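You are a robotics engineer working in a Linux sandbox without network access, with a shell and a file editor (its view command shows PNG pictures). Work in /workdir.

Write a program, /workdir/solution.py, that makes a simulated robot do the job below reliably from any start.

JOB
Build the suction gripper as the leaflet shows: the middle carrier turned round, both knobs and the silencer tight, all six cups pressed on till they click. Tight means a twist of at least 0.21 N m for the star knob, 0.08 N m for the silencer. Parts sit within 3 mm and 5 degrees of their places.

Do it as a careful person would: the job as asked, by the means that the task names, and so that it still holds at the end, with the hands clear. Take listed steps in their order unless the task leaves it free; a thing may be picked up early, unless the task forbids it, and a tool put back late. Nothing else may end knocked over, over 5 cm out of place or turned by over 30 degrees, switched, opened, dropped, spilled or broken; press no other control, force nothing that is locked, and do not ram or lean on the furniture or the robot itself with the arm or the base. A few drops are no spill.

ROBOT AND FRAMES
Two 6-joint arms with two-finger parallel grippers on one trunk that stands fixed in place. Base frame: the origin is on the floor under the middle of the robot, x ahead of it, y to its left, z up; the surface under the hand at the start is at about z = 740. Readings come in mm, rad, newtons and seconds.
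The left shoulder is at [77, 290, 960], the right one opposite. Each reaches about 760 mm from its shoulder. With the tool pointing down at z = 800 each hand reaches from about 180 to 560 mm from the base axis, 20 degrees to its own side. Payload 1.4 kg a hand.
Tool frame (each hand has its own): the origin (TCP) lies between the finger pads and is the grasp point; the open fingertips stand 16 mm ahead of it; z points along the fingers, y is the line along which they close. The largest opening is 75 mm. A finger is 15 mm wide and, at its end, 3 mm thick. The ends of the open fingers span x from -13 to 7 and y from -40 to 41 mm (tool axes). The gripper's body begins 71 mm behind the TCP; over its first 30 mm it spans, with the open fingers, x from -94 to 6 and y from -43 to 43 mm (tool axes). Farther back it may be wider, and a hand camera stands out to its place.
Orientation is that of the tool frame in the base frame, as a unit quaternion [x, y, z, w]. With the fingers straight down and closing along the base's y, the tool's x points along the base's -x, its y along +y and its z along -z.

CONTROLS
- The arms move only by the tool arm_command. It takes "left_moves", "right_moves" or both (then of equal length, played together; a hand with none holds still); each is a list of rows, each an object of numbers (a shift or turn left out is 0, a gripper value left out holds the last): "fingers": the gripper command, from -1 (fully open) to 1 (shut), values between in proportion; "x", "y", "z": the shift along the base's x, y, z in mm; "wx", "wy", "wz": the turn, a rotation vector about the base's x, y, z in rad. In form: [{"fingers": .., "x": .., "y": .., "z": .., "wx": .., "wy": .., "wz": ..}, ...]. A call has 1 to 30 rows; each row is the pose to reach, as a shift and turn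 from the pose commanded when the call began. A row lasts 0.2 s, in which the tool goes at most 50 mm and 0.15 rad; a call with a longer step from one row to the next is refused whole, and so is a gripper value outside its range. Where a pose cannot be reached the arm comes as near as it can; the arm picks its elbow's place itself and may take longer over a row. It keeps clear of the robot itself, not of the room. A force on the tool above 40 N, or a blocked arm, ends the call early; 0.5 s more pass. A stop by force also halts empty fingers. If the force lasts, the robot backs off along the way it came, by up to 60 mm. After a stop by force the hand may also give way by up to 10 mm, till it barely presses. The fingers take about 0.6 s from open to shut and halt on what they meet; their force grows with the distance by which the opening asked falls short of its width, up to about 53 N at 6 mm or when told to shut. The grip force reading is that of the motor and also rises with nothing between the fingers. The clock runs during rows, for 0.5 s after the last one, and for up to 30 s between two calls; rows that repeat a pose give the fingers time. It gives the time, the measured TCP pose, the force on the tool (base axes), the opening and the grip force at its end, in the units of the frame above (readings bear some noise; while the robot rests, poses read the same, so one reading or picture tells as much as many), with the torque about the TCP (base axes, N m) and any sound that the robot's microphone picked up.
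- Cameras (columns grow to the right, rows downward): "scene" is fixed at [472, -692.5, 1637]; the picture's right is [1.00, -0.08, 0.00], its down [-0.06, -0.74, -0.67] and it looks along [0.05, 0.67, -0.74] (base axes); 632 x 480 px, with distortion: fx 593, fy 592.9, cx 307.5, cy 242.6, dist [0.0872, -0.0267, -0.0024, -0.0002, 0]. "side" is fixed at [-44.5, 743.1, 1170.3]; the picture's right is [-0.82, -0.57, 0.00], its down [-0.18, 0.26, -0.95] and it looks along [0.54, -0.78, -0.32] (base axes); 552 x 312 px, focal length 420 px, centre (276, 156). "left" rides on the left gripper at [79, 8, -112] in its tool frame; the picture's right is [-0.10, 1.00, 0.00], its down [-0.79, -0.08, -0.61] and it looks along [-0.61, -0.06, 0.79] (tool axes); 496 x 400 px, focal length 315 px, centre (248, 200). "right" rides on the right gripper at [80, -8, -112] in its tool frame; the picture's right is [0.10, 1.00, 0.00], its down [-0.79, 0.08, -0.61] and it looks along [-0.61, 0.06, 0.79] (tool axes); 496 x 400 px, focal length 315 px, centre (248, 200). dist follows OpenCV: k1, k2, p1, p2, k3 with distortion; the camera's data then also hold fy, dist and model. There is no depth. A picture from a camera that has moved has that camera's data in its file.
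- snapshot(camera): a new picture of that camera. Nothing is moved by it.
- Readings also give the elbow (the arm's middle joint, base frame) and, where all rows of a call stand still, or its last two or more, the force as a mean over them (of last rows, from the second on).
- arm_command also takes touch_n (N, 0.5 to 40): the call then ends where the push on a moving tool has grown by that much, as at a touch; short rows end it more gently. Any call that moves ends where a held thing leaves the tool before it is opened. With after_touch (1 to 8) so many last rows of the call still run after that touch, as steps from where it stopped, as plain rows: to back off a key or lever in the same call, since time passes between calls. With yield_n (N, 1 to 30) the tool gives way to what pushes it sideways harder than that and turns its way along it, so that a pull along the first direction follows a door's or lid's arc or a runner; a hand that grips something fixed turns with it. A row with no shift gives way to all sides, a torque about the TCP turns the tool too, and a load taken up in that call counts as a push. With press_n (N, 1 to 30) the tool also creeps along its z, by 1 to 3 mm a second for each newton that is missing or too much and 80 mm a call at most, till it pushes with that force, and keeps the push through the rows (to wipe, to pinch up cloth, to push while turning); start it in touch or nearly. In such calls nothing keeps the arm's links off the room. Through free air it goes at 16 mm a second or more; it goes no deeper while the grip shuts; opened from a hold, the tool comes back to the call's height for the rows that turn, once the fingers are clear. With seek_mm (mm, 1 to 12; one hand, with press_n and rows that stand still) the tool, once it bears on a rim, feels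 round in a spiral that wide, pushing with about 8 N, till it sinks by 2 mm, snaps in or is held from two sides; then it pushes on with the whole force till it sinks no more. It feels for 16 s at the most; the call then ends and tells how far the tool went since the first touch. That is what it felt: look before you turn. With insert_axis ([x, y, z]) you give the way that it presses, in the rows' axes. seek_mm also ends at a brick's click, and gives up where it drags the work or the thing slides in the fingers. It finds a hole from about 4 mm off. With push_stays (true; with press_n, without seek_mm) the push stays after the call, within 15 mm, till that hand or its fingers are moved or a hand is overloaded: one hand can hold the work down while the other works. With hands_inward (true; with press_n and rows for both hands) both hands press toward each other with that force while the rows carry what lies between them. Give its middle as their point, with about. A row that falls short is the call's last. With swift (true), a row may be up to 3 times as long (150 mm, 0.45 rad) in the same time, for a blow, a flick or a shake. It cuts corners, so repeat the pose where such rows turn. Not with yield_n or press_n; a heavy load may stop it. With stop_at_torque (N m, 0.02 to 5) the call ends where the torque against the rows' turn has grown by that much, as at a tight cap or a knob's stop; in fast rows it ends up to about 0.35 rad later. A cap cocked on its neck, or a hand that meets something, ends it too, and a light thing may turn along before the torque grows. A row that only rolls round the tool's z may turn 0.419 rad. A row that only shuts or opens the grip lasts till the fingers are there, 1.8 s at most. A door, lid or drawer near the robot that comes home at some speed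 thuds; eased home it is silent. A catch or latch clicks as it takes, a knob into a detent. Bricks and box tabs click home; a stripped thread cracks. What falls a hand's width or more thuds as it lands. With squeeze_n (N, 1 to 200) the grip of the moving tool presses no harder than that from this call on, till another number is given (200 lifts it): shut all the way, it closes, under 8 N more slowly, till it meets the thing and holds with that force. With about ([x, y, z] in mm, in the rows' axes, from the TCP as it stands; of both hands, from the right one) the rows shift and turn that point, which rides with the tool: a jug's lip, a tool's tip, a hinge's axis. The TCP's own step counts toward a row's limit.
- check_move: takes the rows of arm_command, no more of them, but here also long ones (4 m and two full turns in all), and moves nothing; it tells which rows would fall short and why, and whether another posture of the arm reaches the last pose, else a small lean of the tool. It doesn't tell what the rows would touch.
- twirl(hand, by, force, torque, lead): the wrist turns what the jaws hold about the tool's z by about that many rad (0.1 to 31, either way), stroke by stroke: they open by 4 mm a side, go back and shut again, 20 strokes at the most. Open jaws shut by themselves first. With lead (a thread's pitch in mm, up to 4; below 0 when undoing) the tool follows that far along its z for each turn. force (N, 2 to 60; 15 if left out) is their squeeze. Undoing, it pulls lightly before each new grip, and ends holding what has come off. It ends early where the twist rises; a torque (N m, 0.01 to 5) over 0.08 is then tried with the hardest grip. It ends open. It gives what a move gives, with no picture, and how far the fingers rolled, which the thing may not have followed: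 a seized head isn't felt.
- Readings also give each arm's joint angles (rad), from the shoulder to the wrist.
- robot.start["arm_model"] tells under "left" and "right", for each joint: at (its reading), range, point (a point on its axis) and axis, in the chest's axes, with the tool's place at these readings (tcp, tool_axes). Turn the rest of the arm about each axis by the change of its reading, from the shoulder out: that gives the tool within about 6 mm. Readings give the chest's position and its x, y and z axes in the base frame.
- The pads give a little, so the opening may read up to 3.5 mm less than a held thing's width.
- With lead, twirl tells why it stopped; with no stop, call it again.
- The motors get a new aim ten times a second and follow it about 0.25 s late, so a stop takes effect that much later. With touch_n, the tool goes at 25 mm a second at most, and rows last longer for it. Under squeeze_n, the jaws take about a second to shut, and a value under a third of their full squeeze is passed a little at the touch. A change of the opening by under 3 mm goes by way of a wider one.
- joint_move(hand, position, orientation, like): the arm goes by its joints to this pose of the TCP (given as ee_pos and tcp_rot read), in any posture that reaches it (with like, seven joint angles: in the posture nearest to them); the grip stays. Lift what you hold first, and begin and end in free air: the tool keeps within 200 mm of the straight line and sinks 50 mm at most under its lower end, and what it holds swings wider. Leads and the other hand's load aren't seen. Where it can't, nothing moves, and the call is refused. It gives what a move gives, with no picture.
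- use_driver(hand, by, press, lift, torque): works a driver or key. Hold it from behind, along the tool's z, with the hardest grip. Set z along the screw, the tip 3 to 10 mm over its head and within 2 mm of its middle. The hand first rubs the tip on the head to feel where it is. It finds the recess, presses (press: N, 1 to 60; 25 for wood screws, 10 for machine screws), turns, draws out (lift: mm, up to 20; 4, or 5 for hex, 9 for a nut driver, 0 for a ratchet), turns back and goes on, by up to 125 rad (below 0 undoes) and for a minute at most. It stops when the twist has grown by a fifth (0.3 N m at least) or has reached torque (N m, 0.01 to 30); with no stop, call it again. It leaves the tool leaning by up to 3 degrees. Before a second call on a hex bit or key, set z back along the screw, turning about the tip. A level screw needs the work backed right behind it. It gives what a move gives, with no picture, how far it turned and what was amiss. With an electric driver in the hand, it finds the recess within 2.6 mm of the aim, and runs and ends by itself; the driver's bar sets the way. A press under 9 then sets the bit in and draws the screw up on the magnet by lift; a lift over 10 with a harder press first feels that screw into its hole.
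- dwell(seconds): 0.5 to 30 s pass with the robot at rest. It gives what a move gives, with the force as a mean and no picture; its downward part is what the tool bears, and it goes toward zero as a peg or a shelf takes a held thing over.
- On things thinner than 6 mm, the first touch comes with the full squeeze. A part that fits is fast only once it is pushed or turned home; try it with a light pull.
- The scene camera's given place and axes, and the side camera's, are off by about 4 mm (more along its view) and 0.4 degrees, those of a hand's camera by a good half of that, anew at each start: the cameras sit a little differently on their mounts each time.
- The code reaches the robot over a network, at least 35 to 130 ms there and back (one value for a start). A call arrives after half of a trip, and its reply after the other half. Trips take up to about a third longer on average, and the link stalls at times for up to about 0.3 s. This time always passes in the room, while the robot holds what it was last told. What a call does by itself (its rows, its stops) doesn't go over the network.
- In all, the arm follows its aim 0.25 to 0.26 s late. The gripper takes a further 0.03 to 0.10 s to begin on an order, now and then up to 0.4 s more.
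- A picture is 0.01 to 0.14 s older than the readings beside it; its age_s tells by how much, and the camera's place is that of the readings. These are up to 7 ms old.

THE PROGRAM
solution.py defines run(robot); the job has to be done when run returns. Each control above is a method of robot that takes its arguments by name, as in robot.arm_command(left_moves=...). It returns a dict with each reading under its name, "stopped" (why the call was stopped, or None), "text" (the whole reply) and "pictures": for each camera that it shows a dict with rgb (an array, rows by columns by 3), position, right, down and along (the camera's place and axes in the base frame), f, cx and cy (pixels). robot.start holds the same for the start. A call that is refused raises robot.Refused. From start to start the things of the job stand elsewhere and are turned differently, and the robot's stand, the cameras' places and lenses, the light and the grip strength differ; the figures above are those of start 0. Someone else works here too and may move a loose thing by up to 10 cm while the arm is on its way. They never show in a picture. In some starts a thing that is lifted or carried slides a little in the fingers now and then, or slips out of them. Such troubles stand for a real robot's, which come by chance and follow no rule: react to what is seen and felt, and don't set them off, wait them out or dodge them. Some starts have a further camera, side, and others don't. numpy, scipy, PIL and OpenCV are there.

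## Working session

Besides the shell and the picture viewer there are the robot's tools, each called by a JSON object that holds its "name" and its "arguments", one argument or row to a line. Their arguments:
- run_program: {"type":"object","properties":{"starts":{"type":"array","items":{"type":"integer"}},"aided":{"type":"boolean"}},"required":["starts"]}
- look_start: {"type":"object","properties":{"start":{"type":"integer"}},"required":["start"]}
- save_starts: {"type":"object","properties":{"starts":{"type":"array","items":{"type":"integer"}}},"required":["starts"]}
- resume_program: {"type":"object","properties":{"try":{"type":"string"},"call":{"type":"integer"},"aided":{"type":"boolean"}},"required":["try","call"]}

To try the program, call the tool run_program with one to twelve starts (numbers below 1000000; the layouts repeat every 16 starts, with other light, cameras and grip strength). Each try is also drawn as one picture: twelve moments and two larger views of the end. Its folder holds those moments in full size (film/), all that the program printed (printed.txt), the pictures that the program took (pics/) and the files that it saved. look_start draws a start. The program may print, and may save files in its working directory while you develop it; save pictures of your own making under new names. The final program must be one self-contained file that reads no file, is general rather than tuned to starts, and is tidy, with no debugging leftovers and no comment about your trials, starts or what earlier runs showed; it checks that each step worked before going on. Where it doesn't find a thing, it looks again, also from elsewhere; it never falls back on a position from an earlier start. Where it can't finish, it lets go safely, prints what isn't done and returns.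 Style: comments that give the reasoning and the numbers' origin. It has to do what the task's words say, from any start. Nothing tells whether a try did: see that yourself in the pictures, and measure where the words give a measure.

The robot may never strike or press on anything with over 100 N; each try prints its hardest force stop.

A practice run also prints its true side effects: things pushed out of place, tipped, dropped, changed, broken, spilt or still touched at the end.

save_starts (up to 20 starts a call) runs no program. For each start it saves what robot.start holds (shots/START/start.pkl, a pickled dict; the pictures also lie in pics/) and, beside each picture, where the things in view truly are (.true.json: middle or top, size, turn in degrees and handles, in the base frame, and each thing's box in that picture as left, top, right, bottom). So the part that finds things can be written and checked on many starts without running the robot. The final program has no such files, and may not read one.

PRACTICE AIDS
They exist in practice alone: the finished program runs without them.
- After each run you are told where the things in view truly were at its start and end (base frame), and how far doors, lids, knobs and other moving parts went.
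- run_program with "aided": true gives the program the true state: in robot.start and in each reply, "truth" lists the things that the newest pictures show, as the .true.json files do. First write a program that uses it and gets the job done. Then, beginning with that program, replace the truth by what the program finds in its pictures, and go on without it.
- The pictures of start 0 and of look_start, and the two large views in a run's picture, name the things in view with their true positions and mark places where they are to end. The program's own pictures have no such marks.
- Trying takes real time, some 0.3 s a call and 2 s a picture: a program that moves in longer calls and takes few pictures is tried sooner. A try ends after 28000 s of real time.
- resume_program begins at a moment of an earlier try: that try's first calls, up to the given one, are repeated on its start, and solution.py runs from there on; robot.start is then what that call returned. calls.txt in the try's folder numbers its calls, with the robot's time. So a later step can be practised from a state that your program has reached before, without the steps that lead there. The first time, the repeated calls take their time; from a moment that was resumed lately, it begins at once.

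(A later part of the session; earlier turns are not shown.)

```bash
cd /workdir; cat src/m7_job.py; cat show.py
```

```text
# ---------------------------------------------------------------- the job

class Job:
    def __init__(self, robot):
        self.robot, self.bench, self.slots = robot, Bench(), leaflet_slots()
        self.arms = [Arm(robot, side) for side in ('left', 'right')]
        self.planner = Planner(self.bench, self.arms)

    # -------- getting about

    def park(self, arm):
        """Takes the arm to its own side, clear of the other arm's work and of the scene camera's view."""
        if not arm.parked:
            T = flat(250, 450 if arm.side == 'left' else -450, 980) @ frame(DOWN)
            if self.bench.base is not None:
                arm.follow(self.bench.way(arm, T))
            else:
                arm.read(self.robot.joint_move(hand=arm.side, position=T[:3, 3].tolist(), orientation=[0, 1, 0, 0]))
                arm.aim = arm.links.ik(T)
                note('synced', lag=(arm.aim - arm.q) * 1e3)  #dev
            arm.parked = True

    def travel(self, arm, T, opening=None):
        for other in self.arms:
            if other is not arm:
                self.park(other)
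        arm.follow(self.bench.way(arm, T), rest=2, opening=opening)

    # -------- seeing

    def scene(self):
        for arm in self.arms:
            self.park(arm)
        return View(self.robot.snapshot(camera='scene')['pictures']['scene'])

    def find_base(self):
        """The base is bolted on within both arms' reach, about square to the robot; all else is measured from it."""
        view = self.scene()
        guesses = [flat(500, 0, PLATE, yaw * DEG) for yaw in range(-12, 13, 4)]
        fit = view.search(BASE, guesses, 130., trust((80, 80, .01), (.01, .01, 10)))
        note('base', view, [(BASE, fit)])  #dev
        if fit.share < .45:
            raise Setback('the base was not found')
        self.bench.base = fit.pose
        return view

    def calibrate(self, arm):
        """Looks at the base from several postures, the first from high up, as the readings may be 30 mm off."""
        arm.find_mount()
        middle = self.bench.base[:3, 3]
        for k, (back, lean, roll, distance) in enumerate([(30, 25, 0, 140), (0, 30, 70, 110), (0, 30, -70, 110),
                                                          (0, 45, 0, 110), (110, 0, 0, 120)]):
            heading = arm.outward(middle)
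            T = frame(hand(heading, lean * DEG) @ rot(2, roll * DEG), middle - back * rot(2, heading)[:, 0])
            self.travel(arm, backed(T, distance))
            view, first = arm.look(), not arm.sightings
            guesses = [nudge(self.bench.base, np.r_[0, 0, dz, 0, 0, a * DEG])
                       for dz in ((-20, 0, 20) if first else (0,)) for a in ((-4, 0, 4) if k < 3 else (0,))]
            fit = view.search(BASE, guesses, 70. if first else 25., trust(20, 4), slack=5 if first else 3, prior=self.bench.base)
            note('calibrate', view, [(BASE, fit)], gap=gap(fit.pose, self.bench.base))  #dev
            if fit.share > .5:
                arm.learn(fit, self.bench.base)
        if len(arm.sightings) < 3:
            raise Setback('the %s camera does not make out the base' % arm.side)

    def survey(self, view, z_error):
        """Notes where the picture shows loose parts. A part in a new place stands in for one that it does not show."""
        for kind in KINDS:
            mine = [t for t in self.bench.things if t.kind is kind]
            unseen = [t for t in mine if t.state == 'loose']
            others = [(self.bench.assembly, self.bench.base)]
            fits, strangers = detect(view, kind, others, z_error), []
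            note('survey ' + kind.name, view, [(kind.shape, f) for f in fits])  #dev
            for fit in fits:
                same = [t for t in unseen if norm(t.pose[:3, 3] - fit.pose[:3, 3]) < 15]
                if same:
                    same[0].pose = fit.pose
                    unseen.remove(same[0])
                else:
                    strangers.append(fit)
            for fit in strangers:
                if len(mine) < kind.count:
                    mine.append(Thing(kind, fit.pose))
                    self.bench.things.append(mine[-1])
                elif unseen:
                    thing = min(unseen, key=lambda t: norm(t.pose[:3, 3] - fit.pose[:3, 3]))
                    thing.pose = fit.pose
                    unseen.remove(thing)

    def complete(self, kind):
        return sum(t.kind is kind for t in self.bench.things) == kind.count

    def search_bench(self):
        """The scene camera first; the hand cameras look behind the base if that leaves something unseen."""
        self.survey(self.scene(), .01)
        for arm, (x, y) in itertools.product(self.arms, [(440, 190), (540, 190), (440, 330)]):
            kinds = KINDS[:2] if arm.side == 'left' else KINDS[2:]
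            if not all(self.complete(kind) for kind in kinds):
                at = np.array([x, y if arm.side == 'left' else -y, TABLE])
                self.travel(arm, backed(frame(hand(arm.outward(at), 15 * DEG), at), 190), 75)
                self.survey(arm.look(), 1.5)

    def sight(self, arm, thing):
        """Looks at a loose thing from close by and mends its pose."""
        view, others = arm.look(), self.bench.solids(thing)
        turns = [0] if not thing.kind.period else [-20, 0, 20] if thing.kind.round else [-8, -4, 0, 4, 8]
        guesses = [thing.pose @ flat(0, 0, 0, a * DEG) for a in turns]
        fit = view.search(thing.shape, guesses, 12., trust((8, 8, 1.5), (.4, .4, 15)), others, slack=2)
        judged(view, thing.shape, fit, others)
        note('sight', view, [(thing.shape, fit)], gap=gap(fit.pose, thing.pose))  #dev
        if fit.score < .3:
            raise Setback('the %s is not where it was' % thing.kind.name)
        thing.pose = fit.pose

    def in_hand(self, arm, view):
        """Mends the pose of the load in the fingers. It can only have slid along the pads and turned between them."""
        kind, tool = arm.load.kind, arm.pose()
        T = tool @ arm.hold
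        across = tool[:3, 1]
        axes = np.c_[np.cross(across, T[:3, 2]), across, T[:3, 2]]
        pads = frame(tool[:3, :3], apply(tool, PADS))
        spins = [-20, 0, 20] if kind is KNOBS else [0]
        guesses = [pads @ frame(rot(1, a * DEG)) @ inv(pads) @ T @ flat(0, 0, 0, b * DEG) for a in (0, -5, 5) for b in spins]
        fit = view.search(kind.shape, guesses, 6., trust((3, .4, 3), (1.5, 2, 20 if kind is KNOBS else 1), axes), slack=1, prior=T)
        judged(view, kind.shape, fit, ())
        note('in hand', view, [(kind.shape, fit)], gap=gap(inv(tool) @ fit.pose, arm.hold))  #dev
        if fit.score < .25:
            raise Setback('the %s is not seen in the fingers' % kind.name)
        arm.hold = inv(tool) @ fit.pose

    def sight_base(self, arm, view):
        """The base's pose as this arm sees it now: what the calibration leaves over is in it."""
        others = [(arm.load.shape, arm.pose() @ arm.hold)] if arm.load else []
        fit = view.search(self.bench.assembly, [self.bench.base], 6., trust(3, .5), others, slack=1)
        note('base', view, [(self.bench.assembly, fit)], gap=gap(fit.pose, self.bench.base))  #dev
        if fit.share < .35:
            raise Setback('the base is not seen well')
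        return fit.pose

    # -------- taking and leaving

    def pick(self, arm, thing, grasp):
        kind = thing.kind
        T = thing.pose @ grasp.closing
        self.travel(arm, backed(T, HOVER), kind.width + 14)
        for distance in (22, 0):
            before = thing.pose
            self.sight(arm, thing)
            T = moved(T, thing.pose[:3, 3] - before[:3, 3]) if kind.round else thing.pose @ grasp.closing
            if arm.strain(T) == np.inf or self.bench.crowding(T, kind, self.bench.points(thing)) == np.inf:
                raise Setback('the %s needs another grasp' % kind.name)
            arm.go(backed(T, distance))
        settled = T @ inv(grasp.closing) @ grasp.holding
        hold = inv(moved(settled, arm.pose()[:3, 3] - T[:3, 3])) @ thing.pose
        hold[1, 3] = 0
        arm.fingers(0)
        note('grip', width=arm.opening, force=arm.reply[arm.side + '_finger_force'], miss=gap(arm.pose(), T))  #dev
        if not kind.width - 7 < arm.opening < kind.width + 3:
            raise Setback('the fingers have missed the %s' % kind.name)
        arm.load, arm.hold, thing.state = thing, hold, 'held'
        arm.go(moved(arm.pose(), UP * 25), step=6.)
        self.in_hand(arm, arm.look())

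    def release(self, arm, state):
        """Opens the fingers and draws them up and off the load."""
        thing = arm.load
        arm.follow([arm.q], rest=0, free=False)     # takes the pressure off, so the hand does not dip as it opens
        thing.pose, thing.state, arm.load = arm.pose() @ arm.hold, state, None
        arm.fingers(thing.kind.width + 14)
        arm.go(backed(arm.pose(), 45), step=8.)

    def put_down(self, arm, spot):
        def tool():
            return (flat(*spot[:3, 3], arm.outward(spot[:3, 3]) - heading_of(inv(arm.hold))) if arm.load.kind.round else spot) @ inv(arm.hold)

        self.travel(arm, moved(tool(), UP * 25))
        self.in_hand(arm, arm.look())
        arm.go(moved(tool(), -UP * 4), step=5., free=False)
        thing = arm.load
        note('down', miss=gap(arm.pose(), tool()))  #dev
        self.release(arm, 'loose')
        thing.pose = flat(*thing.pose[:2, 3], TABLE, yaw_of(thing.pose))

    def fetch(self, slot):
        """Gets a part for the slot into a hand that can fit it."""
        for _ in range(4):
            plan = self.planner.plan(slot, self.bench.loose(slot.kind))
            if not plan:
                raise Setback('no %s is within reach' % slot.kind.name)
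            arm, thing, grasp, spot = plan
            note('plan', side=arm.side, at=thing.pose[:2, 3], lean=grasp.lean / DEG, tilt=np.arcsin(grasp.closing[2, 1]) / DEG, spot=spot is not None and spot[:2, 3])  #dev
            self.pick(arm, thing, grasp)
            if spot is None:
                return arm
            self.put_down(arm, spot)
        raise Setback('the %s cannot be brought into a good grip' % slot.kind.name)

    # -------- fitting

    def line_up(self, arm, goal):
        """Looks at load and base together; gives the tool pose at which the load would sit at the goal."""
        view = arm.look()
        self.in_hand(arm, view)
        seat = self.sight_base(arm, view) @ goal
        if arm.load.kind.round:
            seat = seat @ flat(0, 0, 0, yaw_of(inv(seat) @ arm.pose() @ arm.hold))
        note('off', off=gap(arm.pose() @ arm.hold, seat))  #dev
        return seat @ inv(arm.hold)

    def set_on(self, arm, slot):
        cost, goal = self.planner.ending(arm, slot, arm.hold, self.bench.points())
        if cost == np.inf:
            raise Setback('the %s is held badly' % slot.kind.name)
        self.travel(arm, moved(self.bench.base @ goal @ inv(arm.hold), UP * (slot.rise + 22)))
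        checkpoint(self, 'above ' + slot.name)  #dev
        T = self.line_up(arm, goal)
        for _ in range(8):
            q = arm.joints(moved(T, UP * slot.rise))
            arm.go(arm.pose(q - [0, .012, 0, 0, 0, 0]), step=4.)
            T = self.line_up(arm, goal)
            touching, tip = moved(T, UP * slot.rise), arm.hold[:3, 3]
            arm.trim(touching, tip, not slot.kind.round)
            note('aimed', step=arm.arc_to(touching, tip) * 1e3)  #dev
            depth = arm.dip(touching, tip, 8.)
            note('dipped', depth=depth, miss=gap(arm.pose() @ arm.hold, touching @ arm.hold), force=arm.reply.get(arm.side + '_mean force'))  #dev
            if slot.kind.round:
                self.line_up(arm, goal)
                return T
            if depth > 3:
                arm.go(moved(T, -UP * 7), step=3., free=False, rest=2)
                note('lowered', miss=gap(arm.pose(), T), force=arm.reply.get(arm.side + '_mean force'))  #dev
                T = self.line_up(arm, goal)
                if gap(arm.pose(), T)[2] < 2:
                    return T
            arm.go(moved(T, UP * (slot.rise + 12)), step=5.)
        raise Setback('the %s does not go on' % slot.name)

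    def mount(self, slot):
        arm = self.fetch(slot)
        self.set_on(arm, slot)
        slot.thing = arm.load
        self.release(arm, 'mounted')
        self.bench.add(slot)

    def prepare(self):
        view = self.find_base()
        self.survey(view, .01)
        for arm in self.arms[::-1]:
            self.calibrate(arm)
        if not all(self.complete(kind) for kind in KINDS):
            self.search_bench()
"""show.py run call call ... : overlays of the fits noted for those picture calls"""
from dv import *
_b=Bench()
for _s in leaflet_slots(): _b.add(_s);globals()['ASSEMBLY%d'%len(_b.assembly.solids)]=_b.assembly
def load(run):
    L=pickle.load(open(f'/workdir/runs/{run}/log.pkl','rb'));return L
def picture(L,call):
    e=[e for e in L if e['tag']=='call' and e['call']==call][0];c,p=list(e['reply']['pictures'].items())[0]
    p=dict(p);p['rgb']=cv2.imdecode(p['rgb'],1);return p
def view_of(L,call):
    notes=[e for e in L if e.get('pic') and e['pic'][0]==call];p=picture(L,call)
    if not notes: return View(p),[]
    n=notes[0];cover=[(globals()[s] if isinstance(s,str) else gripper(s)[0],T) for s,T in n['cover']]
    return View(p,n['pose'],cover),[(globals()[i[0]],i[1]) for n in notes for i in n['items'] if i[0] in globals()]
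if __name__=='__main__':
    raw='-r' in sys.argv;a=[x for x in sys.argv[1:] if x!='-r']
    L=load(a[0]);ims=[];s=2 if len(a)<4 else 1.3
    for c in map(int,a[1:]):
        v,items=view_of(L,c)
        im=draw(v,[] if raw else [(sh,T,[o for o in items if o[1] is not T]) for sh,T in items],s)
        if v.size[0]==496: im=im[::-1,::-1].copy() if False else im
        cv2.putText(im,str(c),(3,16),0,.6,(0,255,255),2);ims.append(im)
    mont(ims,'v/a.png',2 if len(ims) in(2,4) else min(3,len(ims)))
```

```bash
cd /workdir; cat runs/008_start0/lines.txt | cut -c1-260; ls runs/008_start0 runs
```

```text
1 synced  lag=[  3.7 -16.2  12.6 -11.4  -2.5   0.2]
2 synced  lag=[  4.7 -15.   14.2 -12.    5.9  -6.7]
3 base (0.88 320 0.00) 
3 survey clamp bar (0.93 113 0.71) 
3 survey cup carrier (0.77 102 0.66) (0.75 97 0.64) 
3 survey large suction cup (0.93 76 0.87) (0.89 75 0.86) (0.93 75 0.82) 
3 survey small suction cup (0.78 47 0.73) (0.86 56 0.66) (0.72 41 0.64) 
3 survey star knob (0.90 61 0.71) (0.85 60 0.64) 
3 survey silencer (0.94 67 0.80) 
4 mount (0.88 304 0.00) gap=[ 4.5 -1.  -4.6 -0.1 -0.3 -0. ]
6 calibrate (0.86 719 0.00) gap=[ -5.7 -15.2  -6.8  -2.    2.5   0.4]
6 learn  side=right error=[ -0.4  -2.4  -4.3 -48.3  -1.5  -6.9 -10.2   3.7  -3.2] miss=0.77
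8 calibrate (0.81 670 0.00) gap=[ 1.4 -0.2 -1.1 -0.  -0.  -0.6]
8 learn  side=right error=[ -1.3  -2.9   6.7 -58.4   1.7  -1.9 -10.    4.   -0.1] miss=5.49
10 calibrate (0.82 692 0.00) gap=[ 0.9  0.6  0.8 -0.   0.1  0.1]
10 learn  side=right error=[  2.   -0.4  10.7 -65.5  -0.1  -5.8  -9.8   2.4   1.5] miss=7.77
12 calibrate (0.73 698 0.00) gap=[-0.1 -1.7 -0.6  0.1 -0.1 -0.5]
12 learn  side=right error=[  5.4   4.2   1.4 -60.2  -0.9  -7.3  -9.7   0.7   1.2] miss=14.83
13   >> None | right hand out of reach, approached as far as the arm can: row 19 (row 19: joint 4 at its end (1 is at the shoulder); short by 6.0 mm and 0.035 rad)
14 calibrate (0.84 691 0.00) gap=[-0.6 -2.  -0.1 -0.6  0.8  0.1]
14 learn  side=right error=[  2.3  -2.1  11.  -66.7   0.5  -4.9 -10.1   2.5   0.6] miss=29.68
15 mount (0.84 263 0.00) gap=[-3.   0.3  3.  -0.1 -0.1 -0. ]
18 calibrate (0.84 687 0.00) gap=[  1.5 -25.9  22.8  -4.4  -5.   -0.2]
18 learn  side=left error=[ 0.6  6.2  7.8 99.5 19.8 -5.3 28.4  0.7 -2.1] miss=2.80
20 calibrate (0.86 728 0.00) gap=[ 2.3  0.6  2.   0.4 -0.   0.1]
20 learn  side=left error=[-8.7  7.3  7.9 96.4 20.1  5.1 29.2  4.7 -2.9] miss=10.81
22 calibrate (0.79 659 0.00) gap=[ 0.2  0.5  0.  -0.8 -0.2  0.2]
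22 learn  side=left error=[-10.    6.4  10.3  98.   23.2   3.9  30.1   3.6  -2.2] miss=18.39
24 calibrate (0.76 711 0.00) gap=[-1.4 -0.1  0.3 -0.  -0.5 -0.2]
24 learn  side=left error=[-10.2   6.    3.4 107.1  23.    5.   30.5   3.8  -3.6] miss=23.71
26 calibrate (0.85 606 0.00) gap=[-2.2  0.9 -0.9  0.1  0.7 -0. ]
26 learn  side=left error=[-12.9  -4.6  20.5  98.6  25.1   7.5  33.4   2.9  -3.2] miss=34.13
28 survey clamp bar (0.93 113 0.71) 
28 survey cup carrier (0.76 102 0.66) (0.77 100 0.65) 
28 survey large suction cup (0.94 77 0.88) (0.89 75 0.83) (0.91 73 0.83) 
28 survey small suction cup (0.79 45 0.70) (0.81 48 0.69) (0.82 55 0.66) 
28 survey star knob (0.87 59 0.66) (0.86 61 0.65) 
28 survey silencer (0.94 67 0.79) 
30 survey clamp bar (0.65 200 0.52) 
30 survey cup carrier (0.81 219 0.76) (0.77 266 0.67) (0.75 116 0.44) 
30 survey large suction cup  
30 survey small suction cup  
30 survey star knob  
30 survey silencer  
30 == prepared  (103 s)
30 plan  direct=1.10 take=[ 0.  23.6] final=1.10
30 plan  side=left at=[452.3 231.4] lean=25.00 tilt=0.00 spot=False
32 sight (0.75 280 0.68) gap=[ 0.4  0.7  0.8 -0.1 -0.   0.2]
34 sight (0.76 340 0.72) gap=[-0.5 -1.2  1.2  0.2  0.  -0.2]
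36 grip  width=21.60 force=52.90 miss=[ 2.4 -1.3  0.6  0.1 -0.5  0. ]
38 in hand (0.69 299 0.61) gap=[ 0.5 -0.1 -0.6  0.3  0.4 -0. ]
39 == above right carrier  (121 s)
40 in hand (0.64 281 0.56) gap=[-0.4  0.3 -0.4 -0.6 -0.7 -0. ]
40 base (0.78 648 0.00) gap=[ 2.2 -3.6  0.9 -0.3 -0.3 -0.1]
40 off  off=[-5.2  5.2 27.3  1.3  0.3  0.2]
42 in hand (0.65 281 0.60) gap=[ 0.2  0.   0.1 -0.   0.3  0. ]
42 base (0.76 697 0.00) gap=[ 3.2 -1.6  1.1 -0.4 -0.3  0.3]
42 off  off=[-2.6  1.  13.4  0.4  0.5  0.2]
47 aimed  step=[ 0.  -0.2  0.  -1.7 -0.5 -1.5]
48 dipped  depth=3.27 miss=[ 1.5 -0.1 -3.3  0.1  0.2  0.3] force=None
49 lowered  miss=[ 1.4 -1.8 -1.3 -0.1 -0.2 -0.1] force=[ 4.2 -4.   5. ]
50 in hand (0.58 250 0.55) gap=[ 1.8 -0.1 -0.7  0.2  1.4  0.2]
50 base (0.76 724 0.00) gap=[ 2.2 -3.3  0.3 -0.5 -0.2 -0. ]
50 off  off=[ 0.8 -0.3 -0.7 -0.2  1.1 -0.1]
53 == done right carrier  (141 s)
53 plan  direct=inf take=[ 0. inf] final=0.00
53 plan  side=left at=[410.  332.9] lean=20.00 tilt=0.00 spot=[410. 320.]
55 sight (0.77 294 0.72) gap=[ 2.1  1.4 -2.6 -0.3 -0.1  0. ]
57 sight (0.70 316 0.62) gap=[-0.6  1.3  2.4  0.1 -0.6  0.2]
59 grip  width=21.80 force=52.80 miss=[ 4.2  1.6  0.7 -0.1 -0.9  0.2]
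61 in hand (0.68 306 0.60) gap=[ 0.7  0.3 -0.3 -0.8  1.1  0.3]
63 in hand (0.77 340 0.61) gap=[ 0.1 -0.2  0.2  0.5  0.2 -0. ]
64 down  miss=[-3.9 -0.2 -1.9 -0.2  0.5 -0. ]
67 plan  direct=0.00 take=[ 0.  24.6] final=0.00
67 plan  side=left at=[406.1 319. ] lean=20.00 tilt=0.00 spot=False
70 sight (0.78 281 0.72) gap=[-0.1 -1.4 -1.8  0.3  0.5 -0.1]
72 sight (0.80 345 0.74) gap=[-0.5 -2.6 -0.6  0.1  0.1 -0.2]
74 grip  width=21.70 force=53.10 miss=[ 0.3 -0.5 -0.7 -0.  -0.1  0.3]
76 in hand (0.74 316 0.67) gap=[-0.   0.  -0.4  0.1  0.   0.2]
78 == above middle carrier  (194 s)
79 in hand (0.66 286 0.60) gap=[-0.1  0.1  0.2 -0.2 -0.  -0.1]
79 base (0.68 988 0.00) gap=[ 2.3 -2.1  0.3  0.  -0.2  0.2]
79 off  off=[-3.5  4.8 28.3  0.6  0.8 -0.1]
81 in hand (0.69 297 0.64) gap=[ 0.2 -0.  -0.2  0.2  0.1 -0. ]
81 base (0.63 932 0.00) gap=[ 1.9 -2.7  0.6 -0.1 -0.2  0.1]
81 off  off=[-0.8  1.9 11.5  0.1  0.3  0.1]
86 aimed  step=[ 0.  -3.3  0.   1.5 -0.5 -2.3]
87 dipped  depth=2.47 miss=[ 0.4 -0.1 -2.5 -0.4 -0.1  0.1] force=None
90 in hand (0.65 281 0.61) gap=[-0.   0.1  0.1 -0.3  0.   0.1]
90 base (0.60 872 0.00) gap=[ 3.5 -1.1  0.7 -0.4  0.9 -0.2]
90 off  off=[-0.7 -1.3 13.8  0.  -1.2  0.5]
98 aimed  step=[ 0.  -0.6  0.  -0.9  0.1  2.4]
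99 dipped  depth=3.68 miss=[ 0.6  0.5 -3.7  0.6 -1.5 -0. ] force=None
100 lowered  miss=[ 1.5  0.  -2.   0.2 -0.6  0.1] force=[-5.8  3.5  2. ]
101 in hand (0.68 292 0.65) gap=[ 0.1  0.  -0.1  0.2  0.1 -0.1]
101 base (0.56 849 0.00) gap=[ 3.7 -0.7  0.1 -0.4  0.8 -0.2]
101 off  off=[ 1.3 -0.3 -1.3 -0.1 -0.4  0.1]
104 == done middle carrier  (232 s)
104 plan  direct=15.33 take=[13.5  inf] final=1.10
104 plan  side=left at=[489.8 159.5] lean=5.00 tilt=-21.00 spot=False
106 sight (0.81 379 0.73) gap=[ 1.   0.1  1.2 -0.4 -0.1  0.2]
108 sight (0.75 432 0.62) gap=[-0.3 -1.9  0.7  0.   0.2 -0.3]
110 grip  width=23.40 force=53.10 miss=[ 2.9  0.2  5.4 -0.1 -0.2  0.3]
112 in hand (0.66 324 0.44) gap=[ 0.4  1.   3.3 -4.7  0.5  0.3]
113 == above left carrier  (255 s)
114 in hand (0.61 298 0.46) gap=[-0.3 -0.   0.7  0.3 -0.1 -0. ]
114 base (0.70 1173 0.00) gap=[ 3.3 -3.4  0.7 -0.3  0.5 -0.1]
114 off  off=[-5.1  2.7 25.4 -0.1 -0.   0. ]
116 in hand (0.65 321 0.50) gap=[ 0.1  0.2 -0.1 -0.5  0.  -0. ]
116 base (0.68 1195 0.00) gap=[ 3.4 -3.6  0.9 -0.2  0.6 -0.1]
116 off  off=[ 3.5 -1.6 16.2  0.1 -1.1  0. ]
123 aimed  step=[ 0.   6.7  0.   1.5  1.9 -0.2]
124 dipped  depth=1.10 miss=[-1.1  0.4 -1.1  0.7  0.4  0.1] force=None
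127 in hand (0.66 325 0.50) gap=[-0.  -0.1  0.   0.2 -0.1  0. ]
127 base (0.68 1171 0.00) gap=[ 4.3 -2.7  2.6 -0.2  0.6  0. ]
127 off  off=[-0.6 -2.  13.9 -0.3 -0.3 -0.2]
135 aimed  step=[ 0.   9.4  0.   2.8  1.7 -1.3]
136 dipped  depth=2.77 miss=[-2.2  0.6 -2.8  0.5 -0.1  0. ] force=None
139 in hand (0.66 323 0.50) gap=[ 0.1 -0.3 -0.2  0.9  0.4  0.2]
139 base (0.68 1180 0.00) gap=[ 4.1 -3.3  0.6 -0.3  0.6  0. ]
139 off  off=[ 0.9 -1.1 17.  -0.9 -0.2 -0.4]
143 aimed  step=[ 0.   1.1  0.   0.3 -0.2 -0.7]
144 dipped  depth=2.70 miss=[-0.   0.2 -2.7 -0.6  0.   0. ] force=None
147 in hand (0.65 320 0.52) gap=[-0.2  0.2  0.2 -0.6 -0.5 -0.2]
147 base (0.68 1126 0.00) gap=[ 3.4 -3.3  1.3 -0.2  0.4 -0. ]
147 off  off=[ 1.3  0.1  4.7  0.2 -0.6  0.5]
153 aimed  step=[ 0.  -6.8  0.   1.7  1.1  1.5]
154 dipped  depth=3.60 miss=[ 0.6 -0.3 -3.6  0.2 -0.2 -0.1] force=None
155 lowered  miss=[ 1.5  1.2 -2.5 -0.  -0.4  0.2] force=[-0.4  0.2  1.8]
156 in hand (0.64 320 0.54) gap=[ 0.1 -0.  -0.1  0.3  0.3  0.1]
156 base (0.69 1103 0.00) gap=[ 4.1 -2.1  0.4 -0.3  0.4  0.2]
156 off  off=[ 1.2 -0.  -1.4 -0.2 -0.2 -0.2]
159 == done left carrier  (313 s)
159 plan  direct=0.13 take=[ 0. inf] final=0.13
159 plan  side=left at=[540.5 319.2] lean=15.00 tilt=0.00 spot=False
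161 sight (0.96 383 0.94) gap=[ 7.1 -0.3  0.5  0.4 -1.4  0.5]
163 sight (0.91 305 0.83) gap=[-0.3  0.2 -0.4  0.1  0.  -0.1]
165 grip  width=17.50 force=53.20 miss=[ 1.  -0.5 -0.2 -0.  -0.1  0.2]
167 in hand (0.83 265 0.82) gap=[-2.8  0.1  2.3 -0.3 -0.3 -0.4]
169 == above clamp bar  (338 s)
170 in hand (0.81 255 0.78) gap=[-0.2 -0.1  1.1  0.  -0.3 -0. ]
170 base (0.69 815 0.00) gap=[ 4.1 -4.   1.5 -0.  -0.2  0.1]
170 off  off=[-6.8  4.  41.   0.3  0.8 -0.2]
172 in hand (0.76 240 0.73) gap=[ 0.1  0.  -0.2 -0.1  0.1  0.1]
172 base (0.68 815 0.00) gap=[ 3.8 -3.3 -0.5  0.1 -0.1  0.2]
172 off  off=[-1.  -0.2 30.   0.1 -0.3  0.1]
179 aimed  step=[ 0.  -0.7  0.  -1.3  1.9 -1.9]
180 dipped  depth=4.19 miss=[-0.5 -0.9 -4.2  0.2 -0.   0. ] force=None
181 lowered  miss=[ 1.2 -0.2 -2.9 -0.6  0.1  0.1] force=[ 2.6 -1.5  3.9]
182 in hand (0.69 216 0.65) gap=[ 0.2  0.1 -0.6 -0.1  0.1  0. ]
182 base (0.62 771 0.00) gap=[ 4.6 -1.8 -0.8  0.  -0.   0.3]
182 off  off=[ 0.4 -1.6 -1.8 -0.5 -0.  -0.1]
185 == done clamp bar  (361 s)
185 plan  direct=1.79 take=[4.2 0. ] final=1.79
185 plan  side=right at=[ 542.1 -179.8] lean=20.00 tilt=0.00 spot=False
188 sight (0.65 165 0.50) gap=[ 3.2  0.6 -4.9  0.  -0.   0.7]
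190 sight (0.61 183 0.43) gap=[ 0.7  0.   0.4 -0.1 -0.3  2.8]
192 grip  width=0.10 force=40.80 miss=[20.8 10.2 -3.   0.1 -5.2  0.3]
Traceback (most recent call last):
  File "solution.py", line 1286, in run
    try: body(Spy(robot))
         ~~~~^^^^^^^^^^^^
  File "solution.py", line 1296, in body
    slot=job.slots[4];arm=job.fetch(slot);T=job.set_on(arm,slot);checkpoint(job,'on '+slot.name)
                          ~~~~~~~~~^^^^^^
  File "solution.py", line 1159, in fetch
    self.pick(arm, thing, grasp)
    ~~~~~~~~~^^^^^^^^^^^^^^^^^^^
  File "solution.py", line 1126, in pick
    raise Setback('the fingers have missed the %s' % kind.name)
<run_path>.Setback: the fingers have missed the star knob

runs:
002_start0
003_start0
004_start0
004_start1
004_start2
005_start0
006_start0
006_start1
007_start0
007_start2
008_start0
008_start2
008_start9

runs/008_start0:
calls.txt
film
film.png
lines.txt
log.pkl
pics
printed.txt
solution.py
```

```bash
cd /workdir; cat c1.py; export OMP_NUM_THREADS=1; python3 c1.py 008_start0 5 14; python3 c1.py 008_start0 185 192; cat runs/008_start2/lines.txt | cut -c1-200 | sed -n 1,140p
```

```text
from show import *
L=load(sys.argv[1]);a,b=map(int,sys.argv[2:4])
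class R: pass
r=R();r.start=L[0]['reply'];A={s:Arm(r,s) for s in('left','right')}
prev={}
np.set_printoptions(precision=0,suppress=True,linewidth=220,formatter={'float':lambda x:'%5.1f'%x})
for e in L:
    if e['tag']=='play':
        last=prev.get(e['side']);prev[e['side']]=e;cur=(last,e)
    if e['tag']=='follow' and a<=e['call']<=b:
        p,c=cur;K=A[e['side']].links
        print(e['call'],'n%2d'%e['n'],'want',np.clip((e['at']-p['q'])*1e3,-99,99),'miss',(e['q']-e['at'])*1e3,'lag',(c['aim']-c['q'])*1e3,'bias',c['bias']*1e3,gap(K.fk(e['q']),K.fk(e['path'][-1]))[:3])
185 n 8 want [ 21.5 -54.6 -75.8  99.0  -1.9 -21.9] miss [ -0.2  -2.1 -10.4  -3.0  -6.4  -1.3] lag [  5.7 -30.0   2.3   3.1  -5.8  -9.6] bias [  2.0 -14.1   3.0 -10.9  -4.1  -3.9] [  2.6  -2.5   4.2]
186 n21 want [ 99.0 -99.0  99.0  99.0  99.0  99.0] miss [  3.1 -12.0  -0.1  13.0  -0.7  -7.1] lag [  2.5 -19.1  19.3 -11.4   7.7  10.8] bias [  2.1 -13.1   8.1  -9.4  -1.0  -3.2] [ -3.2  -1.3   2.8]
187 n13 want [ 99.0  99.0 -99.0 -99.0 -99.0 -99.0] miss [ 10.5  53.0  19.7 -119.1 -72.9  10.5] lag [-24.0  11.0 -62.7 140.1  40.2   3.8] bias [-17.0  46.0 -32.0  32.0 -24.7  21.2] [ 15.9  -3.4 -25.0]
189 n 4 want [-24.8  96.0 -81.5  30.0  77.5   3.3] miss [ 17.2  32.8   2.0 -101.1 -38.5  -1.9] lag [-37.7   4.7 -45.0 144.1  58.3  24.9] bias [-17.0  19.5 -32.0  32.0  11.8  16.0] [ 16.5   6.7 -12.6]
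191 n 3 want [-23.5  34.1 -43.4  74.7  40.5   5.3] miss [ 16.8  20.5  -6.9 -102.2 -22.6   0.1] lag [-37.3   0.6 -36.1 145.2  56.6  23.8] bias [-17.0   3.1 -32.0  32.0  26.0  16.9] [ 21.1  10.5  -4.4]
1 synced  lag=[  1.3 -10.2   7.9  -0.7 -13.8  -3.3]
2 synced  lag=[ -3.8 -11.4   5.6  -2.6   5.3   7.8]
3 base (0.81 339 0.00) 
3 survey clamp bar (0.98 190 0.81) 
3 survey cup carrier (0.88 138 0.86) (0.83 111 0.78) (0.83 136 0.77) 
3 survey large suction cup (0.87 58 0.78) (0.88 58 0.67) (0.85 58 0.66) 
3 survey small suction cup (0.88 44 0.68) (0.84 41 0.62) (0.88 42 0.60) 
3 survey star knob (0.86 49 0.67) (0.82 50 0.57) 
3 survey silencer (0.94 49 0.83) 
4 mount (0.92 307 0.00) gap=[ 1.9 -0.8 -2.4 -0.1 -0.1  0.1]
6 calibrate (0.85 722 0.00) gap=[-13.2  -0.2   1.1  -0.3   0.3   4.1]
6 learn  side=right error=[ -5.3  -1.3  -1.4  -4.8 -26.4 -60.3   5.2   6.4  -3. ] miss=3.60
8 calibrate (0.81 662 0.00) gap=[ 1.2 -0.6  0.9  0.3 -0.  -0.2]
8 learn  side=right error=[ -5.4  -5.1   5.9  -6.2 -28.  -57.1   5.7   8.1  -2.7] miss=6.72
10 calibrate (0.90 752 0.00) gap=[ 2.3  2.5 -1.7  0.2 -0.6  0.2]
10 learn  side=right error=[  6.6   2.3  22.7 -27.4 -33.7 -69.8   8.7   3.6   5.3] miss=23.84
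12 calibrate (0.66 634 0.00) gap=[-0.1 -2.9  1.1 -0.3  0.3 -0.2]
12 learn  side=right error=[ 12.6  -6.7  12.3  -9.8 -36.2 -74.9  10.4   2.1  -1.1] miss=36.72
14 calibrate (0.87 623 0.00) gap=[-1.3 -2.2  0.5 -0.2  0.4  0. ]
14 learn  side=right error=[ 10.3  -9.   24.9 -21.6 -35.6 -72.6  10.4   3.8   0.7] miss=44.10
15 mount (0.88 290 0.00) gap=[-3.  -1.  -2.4 -0.1 -0.2  0. ]
18 calibrate (0.85 741 0.00) gap=[-7.  -8.   5.3  0.4 -2.2  0.3]
18 learn  side=left error=[  1.7  -2.5   0.8  30.8 -25.5   3.6  20.    8.4  -2.1] miss=1.90
20 calibrate (0.80 687 0.00) gap=[ 1.5 -0.7  0.7  0.1  0.3  0.1]
20 learn  side=left error=[ -0.3   2.2   9.4  14.7 -24.7   4.4  18.7  10.    0.8] miss=5.09
22 calibrate (0.80 684 0.00) gap=[ 1.3  0.8 -0.5 -0.2 -0.2  0.4]
22 learn  side=left error=[  0.3  -2.1  20.   10.3 -25.6   1.7  20.1   8.5   2.3] miss=9.77
24 calibrate (0.79 762 0.00) gap=[-1.2 -0.5  0.5 -0.2 -0.4  0.1]
24 learn  side=left error=[  2.   -4.3  16.5  17.9 -26.8   0.1  20.6   7.9   1. ] miss=13.99
26 calibrate (0.88 636 0.00) gap=[-1.8  1.2  0.1  0.3  0.3 -0.2]
26 learn  side=left error=[  4.1  -8.7  30.1   7.2 -28.   -0.9  21.6   6.3   2.4] miss=20.45
26 == prepared  (77 s)
26 plan  direct=1.10 take=[0.  0.7] final=1.10
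26 plan  side=left at=[386.3 267.6] lean=25.00 tilt=0.00 spot=False
28 sight (0.74 319 0.63) gap=[ 2.4  2.9 -2.8  0.6  0.2 -0.1]
30 sight (0.65 290 0.59) gap=[-0.8 -0.9  1.7  0.2 -0.3 -0. ]
32 grip  width=21.60 force=57.70 miss=[ 0.5 -0.8 -0.5 -0.1  0.1 -0.3]
34 in hand (0.68 292 0.63) gap=[ 0.1  0.1 -0.1 -0.2 -0.  -0.2]
35 == above right carrier  (95 s)
36 in hand (0.65 277 0.58) gap=[-0.1  0.1  0.  -0.3 -0.1  0. ]
36 base (0.76 696 0.00) gap=[ 0.8 -3.2  1.7 -0.2 -0.3 -0.1]
36 off  off=[-3.   3.7 24.   0.8  0.7  0.2]
38 in hand (0.65 278 0.57) gap=[ 0.2 -0.1  0.1  0.2  0.3  0. ]
38 base (0.76 739 0.00) gap=[ 0.5 -3.1  1.9 -0.3 -0.2 -0.1]
38 off  off=[-0.5 -0.5 12.8 -0.4  0.4 -0.1]
46 aimed  step=[ 0.  -3.6  0.   5.9 -2.6 -1.6]
47 dipped  depth=2.46 miss=[ 1.2 -0.6 -2.5 -0.3 -0.2  0.3] force=None
50 in hand (0.69 295 0.61) gap=[-0.   0.  -0.  -0.1 -0.   0. ]
50 base (0.75 711 0.00) gap=[ 0.9 -3.1  2.7 -0.2 -0.4 -0.1]
50 off  off=[ 0.4 -0.7 15.8 -0.2 -0.3  0.2]
54 aimed  step=[ 0.   7.9  0.  -0.8 -0.9  1.4]
55 dipped  depth=2.40 miss=[ 0.6 -0.7 -2.4 -0.1 -0.5 -0.3] force=None
58 in hand (0.66 282 0.58) gap=[ 0. -0.  0.  0.  0.  0.]
58 base (0.76 714 0.00) gap=[ 0.4 -3.3  2.  -0.2 -0.1 -0.1]
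58 off  off=[ 1.4 -2.2 14.1 -0.6 -0.7 -0. ]
61 aimed  step=[ 0.   2.5  0.   1.4  1.  -4.2]
62 dipped  depth=2.93 miss=[ 1.7 -0.4 -2.9  0.2 -0.8  0.3] force=None
65 in hand (0.67 288 0.60) gap=[-0.1  0.1 -0.2 -0.1 -0.2  0. ]
65 base (0.76 717 0.00) gap=[-0.2 -3.2  1.4 -0.1 -0.2 -0.1]
65 off  off=[ 0.7 -2.  13.9 -0.3 -0.6 -0.3]
68 aimed  step=[ 0.   2.8  0.   0.9  0.  -1. ]
69 dipped  depth=1.59 miss=[ 1.9 -0.7 -1.6  0.1 -0.7  0.1] force=None
72 in hand (0.66 283 0.58) gap=[-0.1  0.1 -0.2 -0.1 -0.2 -0. ]
72 base (0.75 688 0.00) gap=[ 0.6 -3.5  2.7 -0.2 -0.4 -0. ]
72 off  off=[ 0.5 -2.1 18.7 -0.2 -0.8  0. ]
74 aimed  step=[ 0.  13.   0.  -0.8 -1.6 -2.6]
75 dipped  depth=2.17 miss=[ 1.   0.1 -2.2  0.3 -0.8  0.3] force=None
78 in hand (0.67 288 0.58) gap=[ 0.  -0.   0.1  0.   0.1  0. ]
78 base (0.75 697 0.00) gap=[ 1.1 -2.8  2.9 -0.3 -0.2 -0. ]
78 off  off=[ 0.2 -3.8 16.4 -0.5 -0.5 -0.5]
86 aimed  step=[ 0.   9.4  0.   4.8  0.6 -2.7]
87 dipped  depth=2.27 miss=[ 1.  -1.3 -2.3  0.3 -0.9  0.1] force=None
90 in hand (0.69 297 0.60) gap=[-0.   0.  -0.1 -0.1 -0.   0. ]
90 base (0.75 684 0.00) gap=[ 2.2 -1.3  2.9 -0.2 -0.2  0.2]
90 off  off=[ 1.  -3.8 18.1 -0.9 -0.6 -0.2]
93 aimed  step=[ 0.  14.9  0.  -0.3 -1.6 -2.9]
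94 dipped  depth=7.00 miss=[ 1.3  0.6 -7.   0.3 -0.4  0.3] force=None
95 lowered  miss=[ 1.2 -0.4 -2.  -0.1 -0.3  0.2] force=[ 4.7 -5.1  5.1]
96 in hand (0.63 275 0.58) gap=[ 1.  -0.  -0.7  0.2  0.8  0.2]
96 base (0.79 769 0.00) gap=[ 1.3 -1.5  1.5 -0.3 -0.1  0.1]
96 off  off=[ 1.1 -0.3 -0.4 -0.2  0.4  0.1]
99 == done right carrier  (175 s)
99 plan  direct=0.00 take=[0.  0.7] final=0.00
99 plan  side=left at=[378.4 164.2] lean=20.00 tilt=0.00 spot=False
101 sight (0.53 194 0.41) gap=[ 2.2  1.6 -3.   0.   0.1  0. ]
103 sight (0.48 220 0.37) gap=[-0.1 -0.4  1.1  0.2 -0.1  0.1]
105 grip  width=21.70 force=58.00 miss=[ 2.9 -0.3  0.8 -0.1 -0.5  0.3]
107 in hand (0.49 223 0.34) gap=[ 1.7  0.1 -1.3 -0.5  0.7  0.2]
108 == above middle carrier  (195 s)
109 in hand (0.46 210 0.32) gap=[ 0.6  0.4  2.6 -0.3 -3.9 -0.3]
109 base (0.69 1016 0.00) gap=[ 0.9 -2.7  0.9  0.2 -0.   0.1]
109 off  off=[-2.5  3.3 23.9  0.2 -3.2  0.7]
111 in hand (0.46 208 0.35) gap=[ 0.3 -0.3  1.1  0.1  1.1  0.3]
111 base (0.67 997 0.00) gap=[ 2.3 -1.1  1.2  0.1  0.   0.2]
111 off  off=[-0.3 -2.8 13.3 -0.2  0.5 -0.3]
113 aimed  step=[ 0.   5.7  0.  -0.3  0.9 -1.5]
114 dipped  depth=7.24 miss=[ 0.8 -0.2 -7.2  0.6  1.1  0.1] force=None
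115 lowered  miss=[ 1.4 -0.9 -0.5 -0.3 -0.6  0.1] force=[ 7.8 -5.5  0.6]
116 in hand (0.46 207 0.36) gap=[-0.  -0.  -0.1  0.3 -0.1 -0.1]
116 base (0.64 1001 0.00) gap=[ 1.5 -2.1  1.6  0.1 -0.1  0.1]
116 off  off=[ 2.4 -0.1 -0.9 -0.7 -0.5  0.2]
119 == done middle carrier  (214 s)
119 plan  direct=1.10 take=[ 0. inf] final=1.10
119 plan  side=left at=[471.  343.4] lean=25.00 tilt=0.00 spot=False
121 sight (0.68 299 0.60) gap=[ 1.6 -0.  -1.4  0.6 -0.5  0.2]
123 sight (0.70 308 0.64) gap=[ 1.3 -2.  -0.2  0.1  0.3 -0.1]
125 grip  width=21.70 force=58.30 miss=[ 1.9 -0.7  1.5 -0.1 -0.7 -0. ]
127 in hand (0.70 304 0.63) gap=[ 2.2  0.2 -0.7 -0.4  0.9  0.1]
128 == above left carrier  (232 s)
129 in hand (0.69 297 0.62) gap=[-0.1  0.1  0.3 -0.2  0.1 -0. ]
129 base (0.62 903 0.00) gap=[ 0.4 -1.1  0.2  0.1  0.   0.1]
129 off  off=[-3.   0.8 27.1  0.2  0.8  0.1]
131 in hand (0.67 294 0.61) gap=[ 0.2 -0.  -0.2  0.2  0.1 -0. ]
131 base (0.64 967 0.00) gap=[ 0.3 -1.5  0.2  0.2 -0.1  0.1]
131 off  off=[-0.6  0.  10.7 -0.3 -0.1  0.2]
134 aimed  step=[ 0.   0.9  0.  -1.3 -1.3 -2.9]
135 dipped  depth=1.54 miss=[ 1.1  0.6 -1.5 -0.3 -0.4  0.3] force=None
138 in hand (0.69 298 0.61) gap=[-0.1  0.   0.1 -0.1 -0.  -0. ]
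138 base (0.62 911 0.00) gap=[ 0.  -1.8  0.4  0.1  0.  -0. ]
138 off  off=[ 3.1 -1.2 16.3 -0.4 -1.   0.1]
142 aimed  step=[ 0.   3.2  0.  -0.5  0.2  0.1]
143 dipped  depth=0.60 miss=[-1.   0.6 -0.6  0.   0.  -0.1] force=None
146 in hand (0.69 302 0.62) gap=[ 0.1 -0.   0.1 -0.   0.1  0. ]
146 base (0.62 923 0.00) gap=[-0.  -1.9  0.2  0.2  0.   0. ]
146 off  off=[ 1.8 -2.1 15.3 -0.3 -0.5 -0.1]
148 aimed  step=[0.  2.9 0.  1.1 0.7 0.4]
149 dipped  depth=5.63 miss=[ 2.   0.  -5.6  0.1 -0.2  0.1] force=None
150 lowered  miss=[ 2.2 -0.1 -1.3 -0.  -0.2  0.1] force=[ 4.1 -2.5  6.5]
151 in hand (0.67 293 0.60) gap=[ 0.5  0.1 -0.7  0.   0.2  0.1]
151 base (0.61 870 0.00) gap=[-0.  -1.9 -0.1  0.  -0.1 -0. ]
151 off  off=[ 1.4 -0.  -0.5  0.1  0.1  0. ]
154 == done left carrier  (273 s)
154 plan  direct=0.40 take=[0.2 inf] final=0.29
154 plan  side=left at=[577.8 274.4] lean=15.00 tilt=0.00 spot=False
156 sight (0.04 13 0.00) gap=[-21.    2.4   0.1   0.   -0.    1.5]
Traceback (most recent call last):
  File "solution.py", line 1286, in run
    try: body(Spy(robot))
         ~~~~^^^^^^^^^^^^
  File "solution.py", line 1295, in bodyTraceback (most recent call last):
  File "/workdir/c1.py", line 12, in <module>
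    print(e['call'],'n%2d'%e['n'],'want',np.clip((e['at']-p['q'])*1e3,-99,99),'miss',(e['q']-e['at'])*1e3,'lag',(c['aim']-c['q'])*1e3,'bias',c['bias']*1e3,gap(K.fk(e['q']),K.fk(e['path'][-1]))[:3])
                                                          ~^^^^^
TypeError: 'NoneType' object is not subscriptable
```

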